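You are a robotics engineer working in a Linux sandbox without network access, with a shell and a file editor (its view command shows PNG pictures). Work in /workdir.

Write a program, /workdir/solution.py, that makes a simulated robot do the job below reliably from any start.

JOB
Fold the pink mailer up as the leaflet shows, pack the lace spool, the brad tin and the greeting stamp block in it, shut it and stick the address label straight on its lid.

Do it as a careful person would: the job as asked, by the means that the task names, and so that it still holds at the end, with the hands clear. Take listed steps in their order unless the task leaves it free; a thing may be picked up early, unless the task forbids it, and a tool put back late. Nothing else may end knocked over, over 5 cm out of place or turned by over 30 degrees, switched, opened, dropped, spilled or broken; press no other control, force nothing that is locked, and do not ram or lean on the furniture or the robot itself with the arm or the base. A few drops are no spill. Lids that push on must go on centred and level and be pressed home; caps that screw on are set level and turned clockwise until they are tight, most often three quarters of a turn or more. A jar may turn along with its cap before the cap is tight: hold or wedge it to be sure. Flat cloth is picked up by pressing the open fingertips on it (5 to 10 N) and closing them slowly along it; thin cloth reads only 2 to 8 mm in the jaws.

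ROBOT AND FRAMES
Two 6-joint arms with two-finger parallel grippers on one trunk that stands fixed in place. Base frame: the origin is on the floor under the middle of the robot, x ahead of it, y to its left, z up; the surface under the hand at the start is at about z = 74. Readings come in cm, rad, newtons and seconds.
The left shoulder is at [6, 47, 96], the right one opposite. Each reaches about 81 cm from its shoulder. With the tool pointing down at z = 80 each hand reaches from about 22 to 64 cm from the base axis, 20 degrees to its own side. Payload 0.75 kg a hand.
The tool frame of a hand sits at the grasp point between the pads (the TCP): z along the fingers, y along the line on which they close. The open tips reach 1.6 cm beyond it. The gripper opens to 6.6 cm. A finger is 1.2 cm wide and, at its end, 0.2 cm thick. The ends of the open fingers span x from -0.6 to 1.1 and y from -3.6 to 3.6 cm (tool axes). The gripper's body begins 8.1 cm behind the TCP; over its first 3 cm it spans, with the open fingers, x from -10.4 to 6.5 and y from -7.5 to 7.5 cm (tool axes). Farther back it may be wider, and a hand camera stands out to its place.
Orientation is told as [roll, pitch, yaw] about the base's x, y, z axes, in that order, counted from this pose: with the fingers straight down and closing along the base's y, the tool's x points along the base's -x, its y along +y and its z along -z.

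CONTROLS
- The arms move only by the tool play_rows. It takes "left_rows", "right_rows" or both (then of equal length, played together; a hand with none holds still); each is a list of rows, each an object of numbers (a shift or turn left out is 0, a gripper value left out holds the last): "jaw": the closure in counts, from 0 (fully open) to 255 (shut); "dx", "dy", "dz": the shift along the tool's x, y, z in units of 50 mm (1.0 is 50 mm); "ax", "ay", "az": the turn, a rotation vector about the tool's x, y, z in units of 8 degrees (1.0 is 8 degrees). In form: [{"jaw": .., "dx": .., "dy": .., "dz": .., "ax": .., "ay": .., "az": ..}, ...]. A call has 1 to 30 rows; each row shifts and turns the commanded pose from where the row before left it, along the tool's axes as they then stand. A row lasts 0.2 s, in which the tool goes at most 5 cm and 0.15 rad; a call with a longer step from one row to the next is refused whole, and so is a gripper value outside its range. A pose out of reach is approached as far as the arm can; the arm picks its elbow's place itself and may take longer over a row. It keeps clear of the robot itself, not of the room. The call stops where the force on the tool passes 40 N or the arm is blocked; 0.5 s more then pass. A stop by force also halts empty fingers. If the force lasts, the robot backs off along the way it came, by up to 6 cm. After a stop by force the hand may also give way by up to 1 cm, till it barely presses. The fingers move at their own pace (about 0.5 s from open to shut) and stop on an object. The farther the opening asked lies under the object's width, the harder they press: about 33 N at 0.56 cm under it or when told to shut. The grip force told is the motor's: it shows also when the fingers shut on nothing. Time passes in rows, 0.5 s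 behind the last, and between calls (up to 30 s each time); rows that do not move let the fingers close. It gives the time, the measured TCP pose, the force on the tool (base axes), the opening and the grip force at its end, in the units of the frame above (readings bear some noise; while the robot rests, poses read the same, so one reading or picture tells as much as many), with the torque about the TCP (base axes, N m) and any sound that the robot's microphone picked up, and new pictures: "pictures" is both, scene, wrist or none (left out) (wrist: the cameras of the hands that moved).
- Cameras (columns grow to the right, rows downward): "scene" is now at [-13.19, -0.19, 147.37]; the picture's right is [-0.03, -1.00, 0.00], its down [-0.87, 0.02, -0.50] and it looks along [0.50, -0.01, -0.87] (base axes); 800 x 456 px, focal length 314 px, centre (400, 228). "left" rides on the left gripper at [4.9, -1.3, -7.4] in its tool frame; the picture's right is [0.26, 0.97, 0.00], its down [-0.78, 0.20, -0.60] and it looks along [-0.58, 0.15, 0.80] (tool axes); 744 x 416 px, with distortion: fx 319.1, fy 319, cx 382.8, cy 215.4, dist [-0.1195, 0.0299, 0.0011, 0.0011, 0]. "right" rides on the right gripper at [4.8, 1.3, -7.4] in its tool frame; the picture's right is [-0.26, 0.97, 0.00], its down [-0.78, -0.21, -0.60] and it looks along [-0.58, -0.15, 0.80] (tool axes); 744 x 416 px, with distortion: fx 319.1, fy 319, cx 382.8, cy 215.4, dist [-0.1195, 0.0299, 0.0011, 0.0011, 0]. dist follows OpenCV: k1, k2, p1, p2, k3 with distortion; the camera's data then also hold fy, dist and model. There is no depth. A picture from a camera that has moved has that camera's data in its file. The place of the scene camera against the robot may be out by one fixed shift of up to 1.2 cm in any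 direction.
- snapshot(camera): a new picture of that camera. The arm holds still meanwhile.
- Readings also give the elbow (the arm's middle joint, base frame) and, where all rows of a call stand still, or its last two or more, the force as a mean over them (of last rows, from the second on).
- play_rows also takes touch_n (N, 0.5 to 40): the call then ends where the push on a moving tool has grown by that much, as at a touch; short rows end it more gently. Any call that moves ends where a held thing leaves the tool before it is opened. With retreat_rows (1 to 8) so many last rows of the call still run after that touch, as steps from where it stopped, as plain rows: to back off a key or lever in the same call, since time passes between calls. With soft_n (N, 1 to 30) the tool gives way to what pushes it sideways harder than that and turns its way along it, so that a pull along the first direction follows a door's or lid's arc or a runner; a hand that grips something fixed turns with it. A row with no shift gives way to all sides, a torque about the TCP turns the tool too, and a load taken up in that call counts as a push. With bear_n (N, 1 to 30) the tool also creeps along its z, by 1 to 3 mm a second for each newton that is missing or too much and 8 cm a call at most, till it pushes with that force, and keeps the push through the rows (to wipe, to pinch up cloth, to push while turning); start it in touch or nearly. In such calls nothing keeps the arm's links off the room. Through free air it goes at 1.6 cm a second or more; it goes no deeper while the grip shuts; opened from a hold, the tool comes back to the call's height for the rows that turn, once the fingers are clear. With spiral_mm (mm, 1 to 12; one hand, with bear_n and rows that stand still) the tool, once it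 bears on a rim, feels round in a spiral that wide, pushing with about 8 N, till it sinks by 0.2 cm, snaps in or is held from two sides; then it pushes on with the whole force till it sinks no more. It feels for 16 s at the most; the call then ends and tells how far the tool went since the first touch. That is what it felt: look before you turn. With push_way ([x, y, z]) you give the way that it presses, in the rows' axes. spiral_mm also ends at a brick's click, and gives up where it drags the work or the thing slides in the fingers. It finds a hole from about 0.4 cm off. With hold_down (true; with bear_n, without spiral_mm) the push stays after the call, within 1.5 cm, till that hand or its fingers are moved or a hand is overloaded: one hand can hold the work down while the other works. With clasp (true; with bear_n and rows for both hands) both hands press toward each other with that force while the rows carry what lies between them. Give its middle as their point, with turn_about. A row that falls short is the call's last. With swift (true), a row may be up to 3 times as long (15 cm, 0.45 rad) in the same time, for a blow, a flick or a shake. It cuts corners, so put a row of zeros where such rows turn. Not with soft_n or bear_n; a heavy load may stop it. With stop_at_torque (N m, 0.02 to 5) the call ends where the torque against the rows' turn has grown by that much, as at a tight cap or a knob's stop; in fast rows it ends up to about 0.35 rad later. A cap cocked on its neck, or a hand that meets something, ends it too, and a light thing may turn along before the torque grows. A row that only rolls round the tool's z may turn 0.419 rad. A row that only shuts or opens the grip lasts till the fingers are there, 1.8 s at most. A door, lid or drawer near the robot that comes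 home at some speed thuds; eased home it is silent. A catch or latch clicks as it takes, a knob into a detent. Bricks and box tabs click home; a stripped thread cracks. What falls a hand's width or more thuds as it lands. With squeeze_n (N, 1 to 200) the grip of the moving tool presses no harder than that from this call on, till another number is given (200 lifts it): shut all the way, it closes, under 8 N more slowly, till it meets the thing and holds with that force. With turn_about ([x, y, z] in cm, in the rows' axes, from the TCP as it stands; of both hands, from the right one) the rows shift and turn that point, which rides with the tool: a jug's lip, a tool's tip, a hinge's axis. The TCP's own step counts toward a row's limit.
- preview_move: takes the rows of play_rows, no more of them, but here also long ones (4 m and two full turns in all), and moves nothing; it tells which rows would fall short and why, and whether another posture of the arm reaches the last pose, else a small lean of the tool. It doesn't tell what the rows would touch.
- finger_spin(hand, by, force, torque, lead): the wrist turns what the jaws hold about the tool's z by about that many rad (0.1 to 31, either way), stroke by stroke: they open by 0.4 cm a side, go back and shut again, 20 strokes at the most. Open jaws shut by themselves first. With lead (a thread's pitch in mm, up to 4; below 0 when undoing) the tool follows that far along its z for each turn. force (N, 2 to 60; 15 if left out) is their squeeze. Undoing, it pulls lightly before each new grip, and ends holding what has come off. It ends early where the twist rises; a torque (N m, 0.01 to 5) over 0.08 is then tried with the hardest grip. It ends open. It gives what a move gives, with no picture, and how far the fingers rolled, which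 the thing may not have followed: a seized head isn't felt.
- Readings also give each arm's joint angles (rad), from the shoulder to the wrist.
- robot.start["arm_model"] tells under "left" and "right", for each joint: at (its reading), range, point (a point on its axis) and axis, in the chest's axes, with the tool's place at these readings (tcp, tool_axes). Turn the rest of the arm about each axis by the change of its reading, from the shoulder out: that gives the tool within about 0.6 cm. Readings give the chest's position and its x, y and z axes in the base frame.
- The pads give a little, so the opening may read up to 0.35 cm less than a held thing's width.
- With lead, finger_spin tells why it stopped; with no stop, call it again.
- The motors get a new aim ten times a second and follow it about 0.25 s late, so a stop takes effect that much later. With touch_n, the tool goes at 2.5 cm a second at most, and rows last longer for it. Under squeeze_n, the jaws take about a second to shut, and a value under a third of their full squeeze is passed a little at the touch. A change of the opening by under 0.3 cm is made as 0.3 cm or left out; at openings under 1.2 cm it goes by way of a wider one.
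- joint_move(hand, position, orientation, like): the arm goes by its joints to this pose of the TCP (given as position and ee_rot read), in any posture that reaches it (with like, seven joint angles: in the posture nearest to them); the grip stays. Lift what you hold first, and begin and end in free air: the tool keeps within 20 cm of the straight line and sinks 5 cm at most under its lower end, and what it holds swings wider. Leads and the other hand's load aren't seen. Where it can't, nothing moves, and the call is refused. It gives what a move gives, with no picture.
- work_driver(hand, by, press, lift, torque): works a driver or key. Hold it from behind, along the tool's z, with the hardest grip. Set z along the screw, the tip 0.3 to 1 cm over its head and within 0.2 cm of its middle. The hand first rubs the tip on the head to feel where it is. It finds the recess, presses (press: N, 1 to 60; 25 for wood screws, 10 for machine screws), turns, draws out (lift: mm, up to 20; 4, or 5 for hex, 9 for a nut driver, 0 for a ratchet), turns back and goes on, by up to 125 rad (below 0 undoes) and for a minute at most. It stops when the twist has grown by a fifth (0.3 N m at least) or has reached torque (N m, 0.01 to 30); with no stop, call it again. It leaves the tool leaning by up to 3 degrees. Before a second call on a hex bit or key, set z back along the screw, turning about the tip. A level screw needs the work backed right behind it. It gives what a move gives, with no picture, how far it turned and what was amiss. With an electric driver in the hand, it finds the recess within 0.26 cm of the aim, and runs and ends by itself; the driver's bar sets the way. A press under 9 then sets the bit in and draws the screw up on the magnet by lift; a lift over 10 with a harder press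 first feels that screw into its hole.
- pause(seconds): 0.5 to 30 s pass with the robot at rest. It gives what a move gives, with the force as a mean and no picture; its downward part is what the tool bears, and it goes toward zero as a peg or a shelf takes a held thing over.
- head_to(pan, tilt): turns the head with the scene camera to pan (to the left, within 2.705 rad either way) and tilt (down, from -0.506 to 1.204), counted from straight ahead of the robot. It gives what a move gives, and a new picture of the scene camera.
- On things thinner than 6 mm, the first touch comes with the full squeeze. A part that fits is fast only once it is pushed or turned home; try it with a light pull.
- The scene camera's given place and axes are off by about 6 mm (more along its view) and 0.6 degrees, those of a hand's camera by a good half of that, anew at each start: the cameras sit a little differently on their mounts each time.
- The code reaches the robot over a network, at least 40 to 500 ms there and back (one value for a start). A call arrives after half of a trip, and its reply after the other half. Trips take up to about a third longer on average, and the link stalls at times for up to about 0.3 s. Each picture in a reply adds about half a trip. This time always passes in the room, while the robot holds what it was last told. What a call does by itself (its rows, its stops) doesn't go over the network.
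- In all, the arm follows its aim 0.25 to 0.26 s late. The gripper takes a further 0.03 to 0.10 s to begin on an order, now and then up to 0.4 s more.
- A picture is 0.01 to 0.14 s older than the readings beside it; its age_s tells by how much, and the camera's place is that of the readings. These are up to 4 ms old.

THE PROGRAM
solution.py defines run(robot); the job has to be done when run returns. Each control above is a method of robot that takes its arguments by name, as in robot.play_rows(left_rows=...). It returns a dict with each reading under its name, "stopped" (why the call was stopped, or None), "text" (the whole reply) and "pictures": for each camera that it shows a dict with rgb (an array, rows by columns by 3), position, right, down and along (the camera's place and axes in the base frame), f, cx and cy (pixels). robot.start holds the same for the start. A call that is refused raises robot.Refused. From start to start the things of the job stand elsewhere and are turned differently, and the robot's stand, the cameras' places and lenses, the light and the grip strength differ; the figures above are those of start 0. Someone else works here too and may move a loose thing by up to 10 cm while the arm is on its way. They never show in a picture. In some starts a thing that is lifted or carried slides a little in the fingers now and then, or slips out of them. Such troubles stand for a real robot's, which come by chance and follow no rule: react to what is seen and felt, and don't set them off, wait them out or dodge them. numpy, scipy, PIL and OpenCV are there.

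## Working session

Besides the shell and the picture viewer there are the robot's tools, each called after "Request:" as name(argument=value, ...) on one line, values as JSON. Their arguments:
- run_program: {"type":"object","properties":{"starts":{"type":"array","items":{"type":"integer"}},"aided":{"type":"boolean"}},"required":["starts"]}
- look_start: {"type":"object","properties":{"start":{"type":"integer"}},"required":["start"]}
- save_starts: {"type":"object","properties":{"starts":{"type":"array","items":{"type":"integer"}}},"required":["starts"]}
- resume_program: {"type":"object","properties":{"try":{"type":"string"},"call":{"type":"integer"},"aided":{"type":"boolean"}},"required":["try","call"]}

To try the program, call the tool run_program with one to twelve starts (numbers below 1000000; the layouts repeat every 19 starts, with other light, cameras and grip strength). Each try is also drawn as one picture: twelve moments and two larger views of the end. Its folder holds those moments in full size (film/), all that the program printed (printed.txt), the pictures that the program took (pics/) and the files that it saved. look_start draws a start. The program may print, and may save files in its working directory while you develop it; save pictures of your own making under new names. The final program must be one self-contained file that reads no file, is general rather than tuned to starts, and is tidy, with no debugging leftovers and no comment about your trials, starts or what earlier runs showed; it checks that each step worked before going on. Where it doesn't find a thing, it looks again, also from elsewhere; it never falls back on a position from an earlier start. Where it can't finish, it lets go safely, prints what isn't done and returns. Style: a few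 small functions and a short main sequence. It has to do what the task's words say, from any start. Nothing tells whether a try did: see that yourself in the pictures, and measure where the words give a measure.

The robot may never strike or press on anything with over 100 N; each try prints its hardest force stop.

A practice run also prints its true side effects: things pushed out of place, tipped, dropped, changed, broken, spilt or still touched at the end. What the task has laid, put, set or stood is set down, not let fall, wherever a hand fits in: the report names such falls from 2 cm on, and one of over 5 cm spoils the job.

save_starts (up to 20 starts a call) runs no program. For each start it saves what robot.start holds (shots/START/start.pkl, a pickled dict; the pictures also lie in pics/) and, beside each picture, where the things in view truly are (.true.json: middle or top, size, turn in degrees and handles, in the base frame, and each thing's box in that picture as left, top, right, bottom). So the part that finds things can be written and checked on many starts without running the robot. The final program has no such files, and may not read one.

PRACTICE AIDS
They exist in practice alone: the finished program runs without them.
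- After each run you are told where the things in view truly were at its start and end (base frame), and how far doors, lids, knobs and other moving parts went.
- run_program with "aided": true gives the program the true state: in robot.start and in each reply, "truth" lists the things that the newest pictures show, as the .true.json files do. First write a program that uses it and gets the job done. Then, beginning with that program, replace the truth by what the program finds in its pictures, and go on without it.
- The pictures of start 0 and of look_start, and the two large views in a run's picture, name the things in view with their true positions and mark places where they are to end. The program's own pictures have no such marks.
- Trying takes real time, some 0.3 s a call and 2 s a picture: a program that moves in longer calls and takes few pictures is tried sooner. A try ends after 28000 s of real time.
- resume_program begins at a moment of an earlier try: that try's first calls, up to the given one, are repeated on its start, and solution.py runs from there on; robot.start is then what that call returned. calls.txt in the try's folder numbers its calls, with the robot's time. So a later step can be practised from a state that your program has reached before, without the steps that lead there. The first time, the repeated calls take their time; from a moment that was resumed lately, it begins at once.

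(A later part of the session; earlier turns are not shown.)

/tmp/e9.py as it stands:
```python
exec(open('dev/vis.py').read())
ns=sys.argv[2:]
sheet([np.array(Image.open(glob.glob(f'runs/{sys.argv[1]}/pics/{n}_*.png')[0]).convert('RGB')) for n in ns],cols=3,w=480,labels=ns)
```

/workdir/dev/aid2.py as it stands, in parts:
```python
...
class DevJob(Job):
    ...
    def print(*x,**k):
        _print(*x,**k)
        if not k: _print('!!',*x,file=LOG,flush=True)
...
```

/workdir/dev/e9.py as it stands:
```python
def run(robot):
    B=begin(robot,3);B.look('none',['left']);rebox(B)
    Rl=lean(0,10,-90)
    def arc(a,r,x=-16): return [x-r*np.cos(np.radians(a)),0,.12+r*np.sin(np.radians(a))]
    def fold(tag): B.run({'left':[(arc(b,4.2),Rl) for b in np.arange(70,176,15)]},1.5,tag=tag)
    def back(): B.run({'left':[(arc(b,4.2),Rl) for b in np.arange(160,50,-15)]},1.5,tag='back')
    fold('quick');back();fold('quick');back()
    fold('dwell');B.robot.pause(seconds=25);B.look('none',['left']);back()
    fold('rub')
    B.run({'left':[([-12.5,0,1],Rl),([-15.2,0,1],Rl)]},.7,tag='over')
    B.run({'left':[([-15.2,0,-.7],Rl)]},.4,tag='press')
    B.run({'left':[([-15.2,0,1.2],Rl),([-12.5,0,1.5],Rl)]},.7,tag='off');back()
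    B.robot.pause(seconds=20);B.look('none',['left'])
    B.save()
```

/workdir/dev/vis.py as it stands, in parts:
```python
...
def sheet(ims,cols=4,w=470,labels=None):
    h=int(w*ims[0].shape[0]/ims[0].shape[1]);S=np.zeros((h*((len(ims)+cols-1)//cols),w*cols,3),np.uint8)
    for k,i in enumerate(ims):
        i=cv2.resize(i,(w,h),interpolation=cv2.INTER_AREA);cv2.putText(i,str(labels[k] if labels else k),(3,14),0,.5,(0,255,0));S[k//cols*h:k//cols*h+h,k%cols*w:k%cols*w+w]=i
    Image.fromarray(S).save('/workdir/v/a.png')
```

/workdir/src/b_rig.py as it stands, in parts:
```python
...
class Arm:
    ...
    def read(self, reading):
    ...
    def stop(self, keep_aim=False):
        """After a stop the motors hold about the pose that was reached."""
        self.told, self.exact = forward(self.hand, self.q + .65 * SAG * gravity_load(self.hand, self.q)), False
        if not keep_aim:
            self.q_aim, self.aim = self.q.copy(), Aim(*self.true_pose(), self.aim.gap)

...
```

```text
truly, at the start (base frame, cm): pink mailer middle [33.2, -6.1, 74.1], turned -127.0 degrees; lace spool middle [30.2, 33.8, 75.3], turned 86.0 degrees; pink mailer inside top [33.5, -6.4, 74.3], turned -127.0 degrees; brad tin middle [29.5, 24.4, 75.3], turned -94.0 degrees; greeting stamp block middle [34.8, 28.7, 75.3], turned -94.0 degrees; address label middle [41.7, 28.2, 82.0], turned -94.0 degrees; pink mailer left outer wall middle [40.8, 3.8, 74.1], turned to -0.0 degrees (shut 90.0, open 0.0); pink mailer front wall middle [26.2, -0.8, 74.1], turned to 0.0 degrees (shut 90.0, open 0.0); pink mailer left front ear middle [33.3, 8.3, 74.1], turned to -0.0 degrees (shut 90.0, open 0.0); pink mailer left wall top middle [42.9, 6.6, 74.1], turned to 0.0 degrees (shut 90.0,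 open 0.0); pink mailer back wall middle [40.2, -11.5, 74.1], turned to -0.0 degrees (shut 90.0, open 0.0); pink mailer left back ear middle [47.1, -2.3, 74.1], turned to 0.0 degrees (shut 90.0, open 0.0); pink mailer left inner wall middle [45.0, 9.3, 74.1], turned to 0.0 degrees (shut 90.0, open 0.0); pink mailer right outer wall middle [25.6, -16.1, 74.1], turned to -0.0 degrees (shut 90.0, open 0.0); label feeder middle [45.7, 27.9, 78.2], turned -94.0 degrees; pink mailer right back ear middle [33.1, -20.5, 74.1], turned to 0.0 degrees (shut 90.0, open 0.0)
truly, at the end (base frame, cm): pink mailer middle [37.9, -0.2, 74.1], turned -91.0 degrees; lace spool middle [30.2, 33.8, 75.3], turned 86.0 degrees; pink mailer inside top [38.3, -0.2, 74.3], turned -91.0 degrees; brad tin middle [36.6, 31.4, 75.3], turned -93.0 degrees; greeting stamp block middle [35.5, -0.1, 75.1], turned -91.0 degrees; address label middle [41.7, 28.3, 82.0], turned -94.0 degrees; pink mailer left lid wing middle [43.7, 10.2, 86.0], turned to 0.0 degrees (shut 90.0, open 0.0); pink mailer right lid wing middle [43.5, -10.8, 86.0], turned to 0.1 degrees (shut 90.0, open 0.0); label feeder middle [45.8, 28.0, 78.2], turned -94.0 degrees; pink mailer left wall top middle [38.0, 8.8, 80.5], turned to 85.6 degrees (shut 90.0, open 0.0); pink mailer right wall top middle [37.8, -9.3, 80.5], turned to 87.2 degrees (shut 90.0, open 0.0); brown project board middle [39.7, 28.4, 74.2], turned -94.0 degrees; pink mailer left outer wall middle [38.0, 9.1, 77.3], turned to 89.6 degrees (shut 90.0, open 0.0); pink mailer right outer wall middle [37.8, -9.6, 77.3], turned to 89.6 degrees (shut 90.0, open 0.0); pink mailer left inner wall middle [38.0, 8.4, 77.4], turned to 93.8 degrees (shut 90.0, open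 0.0); pink mailer left front ear middle [34.9, 8.8, 77.2], turned to 89.5 degrees (shut 90.0, open 0.0)
truly, parts that move: pink mailer left outer wall turns from 90 (shut) to 0 (open) degrees: -0 at the start, -0 to 90.4 on the way, 89.6 at the end; pink mailer front wall turns from 90 (shut) to 0 (open) degrees: 0 at the start, 0 to 155.1 on the way, 90.3 at the end; pink mailer left front ear turns from 90 (shut) to 0 (open) degrees: -0 at the start, -59.2 to 151.2 on the way, 89.5 at the end; pink mailer left wall top turns from 90 (shut) to 0 (open) degrees: 0 at the start, 0 to 98.1 on the way, 85.6 at the end; pink mailer back wall turns from 90 (shut) to 0 (open) degrees: -0 at the start, -0 to 90.6 on the way, 90 at the end; pink mailer left back ear turns from 90 (shut) to 0 (open) degrees: 0 at the start, 0 to 155.7 on the way, 89.5 at the end; pink mailer left inner wall turns from 90 (shut) to 0 (open) degrees: 0 at the start, 0 to 109.6 on the way, 93.8 at the end; pink mailer right outer wall turns from 90 (shut) to 0 (open) degrees: -0 at the start, -0 to 90.4 on the way, 89.6 at the end
packing the brad tin: the fingers missed the brad tin
packing the brad tin: the left arm was stopped on its way
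packing the brad tin: the left arm was stopped on its way
packing the brad tin: the left arm was stopped on its way
Not done: packing the brad tin, packing the lace spool, the tuck flap, the right wing, the left wing, shutting the lid, the label, pressing the label on

start 135: the program ran to its end; ended at 1099 s after 452 calls; force stops 0; side effects: none; picture: runs/112_start135/film.png
truly, at the start (base frame, cm): pink mailer middle [28.0, -4.6, 74.1], turned -65.0 degrees; lace spool middle [35.7, 33.5, 75.3], turned 82.0 degrees; pink mailer inside top [28.3, -4.4, 74.3], turned -65.0 degrees; brad tin middle [34.3, 24.2, 75.3], turned -98.0 degrees; greeting stamp block middle [40.0, 28.2, 75.3], turned -98.0 degrees; address label middle [46.7, 27.2, 82.0], turned -98.0 degrees; pink mailer back wall middle [36.0, -0.9, 74.1], turned to -0.0 degrees (shut 90.0, open 0.0); pink mailer lid middle [43.8, 2.7, 74.1], turned to -0.0 degrees (shut 90.0, open 0.0); pink mailer left back ear middle [31.0, 9.5, 74.1], turned to 0.0 degrees (shut 90.0, open 0.0); pink mailer left lid wing middle [39.4, 12.3, 74.1], turned to 0.0 degrees (shut 90.0, open 0.0); pink mailer left outer wall middle [22.7, 6.8, 74.1], turned to -0.0 degrees (shut 90.0, open 0.0); pink mailer right back ear middle [40.6, -11.4, 74.1], turned to 0.0 degrees (shut 90.0, open 0.0); pink mailer right lid wing middle [48.2, -6.8, 74.1], turned to 0.0 degrees (shut 90.0, open 0.0); pink mailer left wall top middle [21.3, 9.9, 74.1], turned to 0.0 degrees (shut 90.0, open 0.0); pink mailer right outer wall middle [33.2, -15.9, 74.1], turned to -0.0 degrees (shut 90.0, open 0.0); pink mailer tuck flap middle [51.3, 6.2, 74.1], turned to -0.0 degrees (shut 90.0, open 0.0)
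truly, at the end (base frame, cm): address label middle [38.7, -2.5, 80.4], turned -90.0 degrees; pink mailer right wall top middle [38.5, -9.4, 80.5], turned to 84.5 degrees (shut 90.0, open 0.0); pink mailer left wall top middle [38.6, 8.7, 80.4], turned to 92.9 degrees (shut 90.0, open 0.0); pink mailer right outer wall middle [38.5, -9.7, 77.3], turned to 89.6 degrees (shut 90.0, open 0.0); label feeder middle [50.8, 26.6, 78.2], turned -98.0 degrees; pink mailer right inner wall middle [38.5, -9.0, 77.4], turned to 94.8 degrees (shut 90.0, open 0.0); pink mailer left outer wall middle [38.6, 9.0, 77.3], turned to 89.6 degrees (shut 90.0, open 0.0); pink mailer right lid wing middle [38.6, -8.0, 77.9], turned to 102.9 degrees (shut 90.0, open 0.0); pink mailer left inner wall middle [38.6, 8.3, 77.3], turned to 86.5 degrees (shut 90.0, open 0.0); brown project board middle [44.7, 27.5, 74.2], turned -98.0 degrees; pink mailer left lid wing middle [38.7, 7.3, 78.0], turned to 103.0 degrees (shut 90.0, open 0.0); pink t-shirt middle [45.8, -40.4, 77.3], its own corners (two of the hem, then the upper outer ends) [[43.4, -43.3, 74.1], [44.5, -37.4, 74.1], [42.9, -31.6, 74.1], [50.4, -45.0, 74.1]], the middle of its top edge [47.2, -37.7, 80.0], 19% lying open; pink mailer lid middle [38.6, -0.4, 80.2], turned to 91.5 degrees (shut 90.0, open 0.0); brick chimney middle [45.5, 41.5, 75.7], turned -82.0 degrees; pink mailer front wall middle [32.9, -0.3, 77.3], turned to 89.3 degrees (shut 90.0, open 0.0); pink mailer tuck flap middle [33.2, -0.3, 77.2], turned to 88.1 degrees (shut 90.0, open 0.0)
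truly, parts that move: pink mailer back wall turns from 90 (shut) to 0 (open) degrees: -0 at the start, -0 to 91.2 on the way, 90.9 at the end; pink mailer lid turns from 90 (shut) to 0 (open) degrees: -0 at the start, -1.5 to 91.5 on the way, 91.5 at the end; pink mailer left back ear turns from 90 (shut) to 0 (open) degrees: 0 at the start, 0 to 154.4 on the way, 89.5 at the end; pink mailer left lid wing turns from 90 (shut) to 0 (open) degrees: 0 at the start, 0 to 172 on the way, 103 at the end; pink mailer left outer wall turns from 90 (shut) to 0 (open) degrees: -0 at the start, -0 to 90.3 on the way, 89.6 at the end; pink mailer right back ear turns from 90 (shut) to 0 (open) degrees: 0 at the start, 0 to 154.9 on the way, 89.5 at the end; pink mailer right lid wing turns from 90 (shut) to 0 (open) degrees: 0 at the start, -8.7 to 172 on the way, 102.9 at the end; pink mailer left wall top turns from 90 (shut) to 0 (open) degrees: 0 at the start, 0 to 98.4 on the way, 92.9 at the end
The mailer is folded, packed, shut and labelled.

start 136: the program ran to its end; ended at 1179 s after 443 calls; force stops 0; side effects: none; picture: runs/112_start136/film.png
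truly, at the start (base frame, cm): pink mailer middle [31.2, -2.5, 74.1], turned -92.0 degrees; lace spool middle [29.0, 38.9, 75.3], turned 93.0 degrees; pink mailer inside top [31.6, -2.5, 74.3], turned -92.0 degrees; brad tin middle [29.4, 29.5, 75.3], turned -87.0 degrees; greeting stamp block middle [34.2, 34.5, 75.3], turned -87.0 degrees; address label middle [41.0, 34.8, 82.0], turned -87.0 degrees; pink mailer left outer wall middle [31.6, 10.0, 74.1], turned to -0.0 degrees (shut 90.0, open 0.0); pink mailer left front ear middle [22.9, 9.3, 74.1], turned to -0.0 degrees (shut 90.0, open 0.0); pink mailer left wall top middle [31.7, 13.5, 74.1], turned to 0.0 degrees (shut 90.0, open 0.0); pink mailer front wall middle [22.5, -2.2, 74.1], turned to 0.0 degrees (shut 90.0, open 0.0); pink mailer left inner wall middle [31.8, 17.0, 74.1], turned to 0.0 degrees (shut 90.0, open 0.0); pink mailer left back ear middle [40.2, 8.8, 74.1], turned to 0.0 degrees (shut 90.0, open 0.0); pink mailer back wall middle [40.0, -2.7, 74.1], turned to -0.0 degrees (shut 90.0, open 0.0); pink mailer right front ear middle [22.2, -13.7, 74.1], turned to -0.0 degrees (shut 90.0, open 0.0); pink mailer right outer wall middle [30.9, -14.9, 74.1], turned to -0.0 degrees (shut 90.0, open 0.0); pink mailer left lid wing middle [49.0, 7.6, 74.1], turned to 0.0 degrees (shut 90.0, open 0.0)
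truly, at the end (base frame, cm): address label middle [38.4, -2.7, 80.4], turned -89.0 degrees; pink mailer right wall top middle [38.7, -9.6, 80.5], turned to 88.1 degrees (shut 90.0, open 0.0); pink mailer left wall top middle [38.2, 8.5, 80.5], turned to 88.2 degrees (shut 90.0, open 0.0); pink mailer right outer wall middle [38.7, -9.9, 77.3], turned to 89.6 degrees (shut 90.0, open 0.0); pink mailer right inner wall middle [38.7, -9.2, 77.4], turned to 91.3 degrees (shut 90.0, open 0.0); pink mailer right lid wing middle [38.7, -8.2, 78.0], turned to 103.0 degrees (shut 90.0, open 0.0); label feeder middle [45.1, 35.0, 78.2], turned -87.0 degrees; pink mailer left outer wall middle [38.2, 8.8, 77.3], turned to 89.6 degrees (shut 90.0, open 0.0); pink mailer left inner wall middle [38.3, 8.1, 77.4], turned to 91.2 degrees (shut 90.0, open 0.0); pink mailer left lid wing middle [38.4, 7.1, 78.0], turned to 103.0 degrees (shut 90.0, open 0.0); pink t-shirt middle [45.8, -35.4, 77.2], its own corners (two of the hem, then the upper outer ends) [[43.4, -38.3, 74.1], [44.5, -32.4, 74.1], [42.1, -23.7, 74.8], [50.4, -40.0, 74.1]], the middle of its top edge [47.4, -32.6, 79.8], 20% lying open; brown project board middle [39.0, 34.7, 74.2], turned -87.0 degrees; pink mailer lid middle [38.5, -0.6, 80.2], turned to 91.5 degrees (shut 90.0, open 0.0); pink mailer front wall middle [32.8, -0.7, 77.3], turned to 89.4 degrees (shut 90.0, open 0.0); pink mailer tuck flap middle [33.1, -0.7, 77.2], turned to 88.1 degrees (shut 90.0, open 0.0); pink mailer back wall middle [44.1, -0.4, 77.3], turned to 90.9 degrees (shut 90.0, open 0.0)
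truly, parts that move: pink mailer left outer wall turns from 90 (shut) to 0 (open) degrees: -0 at the start, -0 to 90.4 on the way, 89.6 at the end; pink mailer left front ear turns from 90 (shut) to 0 (open) degrees: -0 at the start, -47.4 to 151.3 on the way, 89.5 at the end; pink mailer left wall top turns from 90 (shut) to 0 (open) degrees: 0 at the start, 0 to 98.2 on the way, 88.2 at the end; pink mailer front wall turns from 90 (shut) to 0 (open) degrees: 0 at the start, 0 to 151.7 on the way, 89.4 at the end; pink mailer left inner wall turns from 90 (shut) to 0 (open) degrees: 0 at the start, 0 to 108 on the way, 91.2 at the end; pink mailer left back ear turns from 90 (shut) to 0 (open) degrees: 0 at the start, 0 to 156.1 on the way, 89.5 at the end; pink mailer back wall turns from 90 (shut) to 0 (open) degrees: -0 at the start, -0 to 91.2 on the way, 90.9 at the end; pink mailer right front ear turns from 90 (shut) to 0 (open) degrees: -0 at the start, -47.4 to 148.2 on the way, 89.5 at the end
The mailer is folded, packed, shut and labelled.

start 137: the program ran to its end; ended at 1081 s after 468 calls; force stops 2, the hardest at 53 N; side effects: none; picture: runs/112_start137/film.png
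truly, at the start (base frame, cm): pink mailer middle [31.7, -9.6, 74.1], turned -78.0 degrees; lace spool middle [23.6, 29.9, 75.3], turned 92.0 degrees; pink mailer inside top [32.1, -9.5, 74.3], turned -78.0 degrees; brad tin middle [23.9, 20.5, 75.3], turned -88.0 degrees; greeting stamp block middle [28.7, 25.4, 75.3], turned -88.0 degrees; address label middle [35.6, 25.6, 82.0], turned -88.0 degrees; pink mailer back wall middle [40.3, -7.8, 74.1], turned to -0.0 degrees (shut 90.0, open 0.0); pink mailer left back ear middle [37.8, 3.4, 74.1], turned to 0.0 degrees (shut 90.0, open 0.0); pink mailer left outer wall middle [29.2, 2.7, 74.1], turned to -0.0 degrees (shut 90.0, open 0.0); label feeder middle [39.6, 25.8, 78.2], turned -88.0 degrees; pink mailer left wall top middle [28.4, 6.1, 74.1], turned to 0.0 degrees (shut 90.0, open 0.0); pink mailer left lid wing middle [46.7, 4.3, 74.1], turned to 0.0 degrees (shut 90.0, open 0.0); brick chimney middle [40.5, 36.5, 75.7], turned -82.0 degrees; pink mailer lid middle [48.8, -6.0, 74.1], turned to -0.0 degrees (shut 90.0, open 0.0); pink mailer left front ear middle [20.9, -0.1, 74.1], turned to -0.0 degrees (shut 90.0, open 0.0); pink mailer front wall middle [23.1, -11.3, 74.1], turned to 0.0 degrees (shut 90.0, open 0.0)
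truly, at the end (base frame, cm): address label middle [37.9, -3.2, 80.4], turned -87.0 degrees; label feeder middle [39.7, 25.8, 78.2], turned -88.0 degrees; pink mailer right wall top middle [38.3, -10.4, 80.5], turned to 83.6 degrees (shut 90.0, open 0.0); pink mailer left wall top middle [37.3, 7.7, 80.5], turned to 81.6 degrees (shut 90.0, open 0.0); pink mailer right outer wall middle [38.3, -10.7, 77.3], turned to 89.6 degrees (shut 90.0, open 0.0); pink mailer right inner wall middle [38.2, -10.0, 77.4], turned to 95.7 degrees (shut 90.0, open 0.0); pink mailer right lid wing middle [38.3, -9.0, 77.9], turned to 102.9 degrees (shut 90.0, open 0.0); brown project board middle [33.6, 25.5, 74.2], turned -88.0 degrees; pink mailer left outer wall middle [37.3, 8.0, 77.3], turned to 89.6 degrees (shut 90.0, open 0.0); pink mailer left inner wall middle [37.4, 7.3, 77.5], turned to 97.7 degrees (shut 90.0, open 0.0); pink mailer left lid wing middle [37.5, 6.3, 78.0], turned to 102.9 degrees (shut 90.0, open 0.0); brick chimney middle [40.5, 36.5, 75.7], turned -82.0 degrees; little street lamp middle [47.0, 38.0, 77.8], turned 90.0 degrees; pink mailer lid middle [37.9, -1.4, 80.2], turned to 91.5 degrees (shut 90.0, open 0.0); pink mailer front wall middle [32.1, -1.6, 77.3], turned to 89.4 degrees (shut 90.0, open 0.0); pink mailer tuck flap middle [32.4, -1.6, 77.2], turned to 88.1 degrees (shut 90.0, open 0.0)
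truly, parts that move: pink mailer back wall turns from 90 (shut) to 0 (open) degrees: -0 at the start, -0 to 91.2 on the way, 90.9 at the end; pink mailer left back ear turns from 90 (shut) to 0 (open) degrees: 0 at the start, 0 to 154.6 on the way, 89.5 at the end; pink mailer left outer wall turns from 90 (shut) to 0 (open) degrees: -0 at the start, -0 to 90.4 on the way, 89.6 at the end; pink mailer left wall top turns from 90 (shut) to 0 (open) degrees: 0 at the start, 0 to 98.5 on the way, 81.6 at the end; pink mailer left lid wing turns from 90 (shut) to 0 (open) degrees: 0 at the start, 0 to 172 on the way, 102.9 at the end; pink mailer lid turns from 90 (shut) to 0 (open) degrees: -0 at the start, -0.5 to 91.5 on the way, 91.5 at the end; pink mailer left front ear turns from 90 (shut) to 0 (open) degrees: -0 at the start, -59.8 to 150.8 on the way, 89.5 at the end; pink mailer front wall turns from 90 (shut) to 0 (open) degrees: 0 at the start, 0 to 155.3 on the way, 89.4 at the end
The mailer is folded, packed, shut and labelled.
```

```bash
cd /workdir
for s in 125 134; do ls runs/112_start$s/film | tr '\n' ' '; done; echo; tail -32 runs/112_start134/calls.txt | cut -c1-220; ls runs/112_start134/pics/*.png | tail -24 | xargs -n1 basename | tr '\n' ' '; cat src/b_rig.py
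```

```text
00_0s.png 01_38s.png 02_77s.png 03_116s.png 04_186s.png 05_266s.png 06_337s.png 07_466s.png 08_642s.png 09_838s.png 10_935s.png 11_1041s.png 00_0s.png 01_25s.png 02_69s.png 03_109s.png 04_138s.png 05_181s.png 06_280s.png 07_356s.png 08_444s.png 09_548s.png 10_760s.png 11_876s.png 
328 807.5 s play_rows
329 809.6 s play_rows
330 809.9 s snapshot
331 810.4 s snapshot
332 813.7 s play_rows
333 814.0 s snapshot
334 817.0 s play_rows
335 817.3 s snapshot
336 825.0 s play_rows
337 828.3 s play_rows
338 829.3 s play_rows
339 830.3 s play_rows
340 832.1 s play_rows
341 833.1 s play_rows
342 834.1 s joint_move
343 841.0 s play_rows
344 843.2 s play_rows
345 843.5 s snapshot
346 844.0 s snapshot
347 847.2 s play_rows
348 847.5 s snapshot
349 850.6 s play_rows
350 850.8 s snapshot
351 858.5 s play_rows
352 861.5 s play_rows
353 862.4 s play_rows
354 863.4 s play_rows
355 865.2 s play_rows
356 866.2 s play_rows
357 867.2 s joint_move
358 874.0 s play_rows
359 876.2 s play_rows
316_right.png 318_right.png 326_left.png 327_right.png 330_left.png 332_left.png 334_left.png 336_left.png 342_right.png 348_right.png 351_left.png 353_left.png 361_left.png 362_right.png 364_left.png 366_left.png 377_left.png 378_right.png 380_left.png 382_left.png 393_left.png 394_right.png 396_left.png 398_left.png 

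# ---------------------------------------------------------------- moving

FRICTION = np.radians([.14, .9, .46, .13, .24, .16])
SAG = np.radians([0, -.165, -.06, -.5, -.6, 0])
FINGERS_DOWN = np.diag([-1., 1, -1])


def jaw(gap):
    return round(255 * (1 - gap / OPEN))


class Arm:
    """One arm: its calibration, where it is meant to be, and the pose that its motors were told."""

    def __init__(self, hand, reading):
        self.hand = hand
        self.offset, self.flex, self.mount, self.shift = np.zeros(6), np.zeros(6), np.zeros(6), np.zeros(3)
        self.way, self.bias = np.zeros(6), np.zeros(6)
        self.read(reading)
        self.aim = Aim(*self.true_pose(), OPEN)
        self.stop()

    def read(self, reading):
        R = Rotation.from_euler('xyz', reading[self.hand + '_ee_rot']).as_matrix() @ FINGERS_DOWN
        self.pose = np.array(reading[self.hand + '_position']), R
        self.q = inverse(self.hand, *self.pose)
        if self.q is None:
            self.q = np.delete(reading[self.hand + '_joint angles'], 2)
        self.force = np.array(reading[self.hand + '_ft_force'])
        self.gap = reading[self.hand + '_gripper_width']

    def stop(self, keep_aim=False):
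        """After a stop the motors hold about the pose that was reached."""
        self.told, self.exact = forward(self.hand, self.q + .65 * SAG * gravity_load(self.hand, self.q)), False
        if not keep_aim:
            self.q_aim, self.aim = self.q.copy(), Aim(*self.true_pose(), self.aim.gap)

    def arrive(self, start):
        """Learns from a small miss at the end of a free move; a large one means that the motors hold another pose than counted."""
        miss = self.q_aim - self.q
        self.exact &= abs(miss).max() < .03
        self.bias += .3 * np.clip(miss, -.015, .015) * (abs(self.q - start) > .015) * self.exact

    def true_pose(self, q=None):
        q = self.q if q is None else q
        p, R = forward(self.hand, q + self.offset + self.flex * gravity_load(self.hand, q))
        return p + self.shift, R

    def body(self):
        """Convex parts, as points, that cover the hand and the forearm."""
        (p, R), (elbow, wrist, *_) = self.true_pose(), arm_chain(self.hand, self.q)
        ball = np.mgrid[-4:4:2j, -4:4:2j, -4:4:2j].reshape(3, -1).T
        links = [np.vstack([a + ball, b + ball]) for a, b in ((p - 13 * R[:, 2], wrist), (wrist, elbow))]
        return [p + part @ R.T for part in hand_parts(self.gap)] + links

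    def joints(self, aim):
        """The joint readings at which the tool truly is at aim, or None."""
        q = inverse(self.hand, aim.p - self.shift, aim.R)
        return None if q is None else q - self.offset - self.flex * gravity_load(self.hand, q)

    def row(self, aim, slack):
        """The row that takes the tool on to aim, with the joints' sag and (unless slack) friction allowed for."""
        q = self.joints(aim)
        if not slack:
            self.way = np.clip(self.way + (q - self.q_aim) / np.radians(.1), -1, 1)
        p, R = forward(self.hand, q + self.way * FRICTION + SAG * gravity_load(self.hand, q) + self.bias)
        shift, spin = self.told[1].T @ (p - self.told[0]), rotvec(self.told[1].T @ R)
        spin *= min(1, .148 / max(np.linalg.norm(spin), 1e-9))
        shift *= min(1, 4.9 / max(np.linalg.norm(shift), 1e-9))
        self.told = self.told[0] + self.told[1] @ shift, self.told[1] @ turn(spin)
        self.q_aim, self.aim = q, aim
        values = [*shift / 5, *np.degrees(spin) / 8, jaw(aim.gap)]
        return dict(zip(('dx', 'dy', 'dz', 'ax', 'ay', 'az', 'jaw'), map(float, values)))

    def line(self, aims, step, start=None):
        """Straight pieces through the aims, at most step cm a row."""
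        path = [start or self.aim]
        for b in aims:
            a = path[-1]
            spin = rotvec(a.R.T @ b.R)
            n = int(np.ceil(max(np.linalg.norm(b.p - a.p) / step, np.linalg.norm(spin) / min(.12, .08 * step), .1)))
            path += [Aim(a.p + (b.p - a.p) * t, a.R @ turn(spin * t), b.gap) for t in np.arange(1, n + 1) / n]
        return path[1:]

    def arc(self, start, aim):
        """The way to an aim on which the joints turn evenly; for long moves in free air."""
        a, b = inverse(self.hand, *start[:2]), inverse(self.hand, *aim[:2])
        if a is None or b is None:
            raise Failed(f'a place is out of the {self.hand} arm\'s reach')
        for n in range(1, 200):
            poses = [forward(self.hand, a + (b - a) * t) for t in np.linspace(0, 1, n + 1)]
            if all(np.linalg.norm(u[0] - v[0]) < 3.5 and np.linalg.norm(rotvec(u[1].T @ v[1])) < .125
                   for u, v in zip(poses, poses[1:])):
                return [Aim(p, R, aim.gap) for p, R in poses[1:]]


class Rig:
    """Both arms, moved in true coordinates."""

    def __init__(self, robot):
        self.robot = robot
        self.arms = {hand: Arm(hand, robot.start) for hand in HANDS}
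        self.reply, self.clicks = robot.start, 0

    def take(self, reply):
        self.reply = reply
        self.clicks += sum(line.count('click') for line in reply['text'].splitlines() if line.startswith('heard'))
        for arm in self.arms.values():
            arm.read(reply)

    def play(self, paths, free=False, slack=False, **options):
        """Plays paths (hand: aims, one a row). Tells whether they ran to their end."""
        n, done = max(map(len, paths.values())), 0
        if any(self.arms[hand].joints(aim) is None for hand in paths for aim in paths[hand]):
            raise Failed('a place is out of reach')
        before = {hand: arm.q for hand, arm in self.arms.items()}
        while done < n:
            rows = {hand + '_rows': [self.arms[hand].row(path[min(i, len(path) - 1)], slack)
                                     for i in range(done, min(n, done + 30))] for hand, path in paths.items()}
            self.take(self.robot.play_rows(**rows, **options))
            stopped = self.reply['stopped'] or ''
            if 'left the tool' in stopped:
                done += int(re.search(r'row (\d+)', stopped)[1]) - 1
                paths = {hand: paths.get(hand, [arm.aim]) for hand, arm in self.arms.items()}
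                for arm in self.arms.values():
                    arm.stop(keep_aim=True)
            elif stopped or 'out of reach' in self.reply['text']:
                for hand in HANDS if stopped else paths:
                    self.arms[hand].stop()
                return False
            else:
                done += 30
        for hand in paths if free else ():
            self.arms[hand].arrive(before[hand])
        return True

    def move(self, hand, *aims, step=1.5, **options):
        return self.play({hand: self.arms[hand].line(aims, step)}, **options)

    def both(self, aims, step=1.5, **options):
        """Moves both hands in step through their lists of aims."""
        paths = {hand: self.arms[hand].line(aims[hand], step) for hand in HANDS}
        n = max(map(len, paths.values()))
        return self.play({hand: [path[i * len(path) // n] for i in range(n)] for hand, path in paths.items()}, **options)

    def grip(self, hand, gap, squeeze=200):
        """Opens or shuts the fingers and tells the opening that they come to."""
        arm = self.arms[hand]
        arm.aim = arm.aim._replace(gap=gap)
        for _ in range(3):
            self.take(self.robot.play_rows(**{hand + '_rows': [{'jaw': jaw(gap)}]}, squeeze_n=squeeze))
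            if 'out of reach' in self.reply['text']:
                arm.told, arm.exact = (arm.told[0], arm.pose[1]), False
            if not self.reply['stopped']:
                break
            for each in self.arms.values():
                each.stop()
        return arm.gap

    def wait(self, seconds):
        self.take(self.robot.pause(seconds=seconds))

    def restate(self, hand):
        """Tells the motors their pose outright, since rows only count on from the last one."""
        arm = self.arms[hand]
        angles = Rotation.from_matrix(arm.told[1] @ FINGERS_DOWN).as_euler('xyz')
        self.take(self.robot.joint_move(hand=hand, position=arm.told[0].tolist(), orientation=angles.tolist(),
                                        like=np.insert(arm.q, 2, 0).tolist()))
        arm.exact = True

    def travel(self, hand, aim, height):
        """Goes up till the fingers are height cm over the table, across, and down to aim."""
        arm = self.arms[hand]
        up, over = raised(hand, arm.aim, height), raised(hand, aim, height)
        if not arm.exact:
            self.move(hand, up, step=3)
            self.restate(hand)
        path = arm.line([up], 3) + arm.arc(up, over) + [over] + arm.line([aim], 2, start=over)
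        if not self.play({hand: path}, free=True):
            raise Failed(f'the {hand} arm was stopped on its way')
```

```bash
cd /workdir; python3 /tmp/e9.py 112_start134 351 353 364 366 380 382; cp v/a.png v/a134.png; cat > /tmp/h1.py <<'E'
exec(open('dev/vis.py').read())
import json
ims=[];lab=[]
for s in sys.argv[2:]:
    run=f'runs/{sys.argv[1]}_start{s}'
    fs=sorted(glob.glob(run+'/film/*.png'))
    for f in fs[-3:]:
        im=np.array(Image.open(f).convert('RGB'));h,w,_=im.shape
        ims.append(im[int(.25*h):int(.75*h),int(.42*w):int(.78*w)]);lab.append(s+' '+f.split('_')[-1][:-4])
print(im.shape)
sheet(ims,6,250,lab)
E
python3 /tmp/h1.py 112 125 126 127 128 129 130 131 133 134 135 136 137; sed -n 75,175p src/a_geometry.py
```

```text
(400, 640, 3)
class Frame:
    """An origin and three axes, possibly mirrored, in which places for a hand are told."""

    def __init__(self, origin, axes):
        self.origin, self.axes = np.asarray(origin, float), axes

    def point(self, p):
        return self.origin + np.asarray(p, float) @ self.axes.T

    def local(self, p):
        return (np.asarray(p, float) - self.origin) @ self.axes

    def aim(self, tip, along, camera, gap, finger=None):
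        """The tool pose with the fingers along a direction and the hand camera on a given side.

        The tip of the finger on the side `finger`, else the point between both tips, comes to `tip`."""
        z = unit(self.axes @ along)
        y = unit(np.cross(z, self.axes @ camera))
        R = np.column_stack([np.cross(y, z), y, z])
        which = 0 if finger is None else np.sign(y @ self.axes @ finger)
        return Aim(self.point(tip) - R @ vec(.25, which * gap / 2, 1.6), R, gap)


BASE = Frame([0, 0, 0], np.eye(3))


def level(place):
    """The frame of a thing that stands at (x, y, z, yaw)."""
    return Frame(place[:3], rot_z(np.radians(place[3])))


def shifted(aim, x=0, y=0, z=0):
    return aim._replace(p=aim.p + vec(x, y, z))


def drawn_back(aim, distance):
    return shifted(aim, *-distance * aim.R[:, 2])


def turned(aim, point, axis, degrees):
    spin = turn(axis * np.radians(degrees))
    return Aim(point + spin @ (aim.p - point), spin @ aim.R, aim.gap)


# ---------------------------------------------------------------- the arms

JOINT_LOW = vec(-3.054, -1.815, .2, -3.054, -1.83, -3.054)
JOINT_HIGH = vec(3.054, 1.22, 3.1, 3.054, 2.199, 3.054)
STIFFNESS = vec(80, 280, 270, 60, 120, 10)
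FARTHEST_PUSH = 4.9
UPPER_ARM, FOREARM, HAND_LENGTH = vec(5.95, 0, 30), 30.0, 19.97
DECK = np.mgrid[-22:18:21j, -60:60:61j, 79:83.3:2j].reshape(3, -1).T


def shoulder(hand):
    return vec(6, -47 * SIGN[hand], 96)


def overstretch(hand, aim):
    """By how much the wrist would be farther from the shoulder than is good for the arm, and which way."""
    stretch = aim.p - HAND_LENGTH * aim.R[:, 2] - shoulder(hand)
    return max(0, np.linalg.norm(stretch) - 59) * unit(stretch * [1, 1, 0])


def raised(hand, aim, height):
    """The aim with the fingertips at least so far over the table, righted and drawn in as far as the arm needs."""
    along, away = aim.R[:, 2], unit((aim.p - shoulder(hand)) * [1, 1, 0])
    righting = turn(np.cross(along, away) * max(0, -along @ away - .45))
    aim = shifted(aim._replace(R=righting @ aim.R), z=max(0, TABLE + height + 1.6 - aim.p[2]))
    return shifted(aim, *-overstretch(hand, aim))


def viewpoint(frame, lean, camera, distance):
    """An aim from which the hand's camera sees the origin of a frame clear of the open fingers."""
    R = frame.aim((0, 0, 0), down(*lean), camera, OPEN).R
    return Aim(frame.origin - R @ vec(-3, 0, distance), R, OPEN)


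def easy_aim(hand, tip):
    """Shut fingertips at a place, with the hand in the plane of the arm and leaning back toward the shoulder."""
    away = (tip - shoulder(hand)) * [1, 1, 0]
    lean = np.interp(np.linalg.norm(away), (52, 64), (2, 26))
    return BASE.aim(tip, sin(lean) * unit(away) - vec(0, 0, cos(lean)), -away, 0)


def arm_chain(hand, q):
    """Elbow, wrist, tool point, tool axes and the six joint axes."""
    m = SIGN[hand]
    R1 = rot_z(m * q[0])
    R2 = R1 @ rot_y(q[1])
    R3 = R2 @ rot_y(q[2])
    R4 = R3 @ rot_z(m * q[3])
    R5 = R4 @ rot_y(q[4])
    R6 = R5 @ rot_z(m * q[5])
    elbow = shoulder(hand) + R2 @ UPPER_ARM
    wrist = elbow + R3[:, 2] * FOREARM
    axes = [m * R1[:, 2], R1[:, 1], R1[:, 1], m * R3[:, 2], R4[:, 1], m * R5[:, 2]]
    return elbow, wrist, wrist + R6[:, 2] * HAND_LENGTH, R6, np.array(axes)


def forward(hand, q):
```

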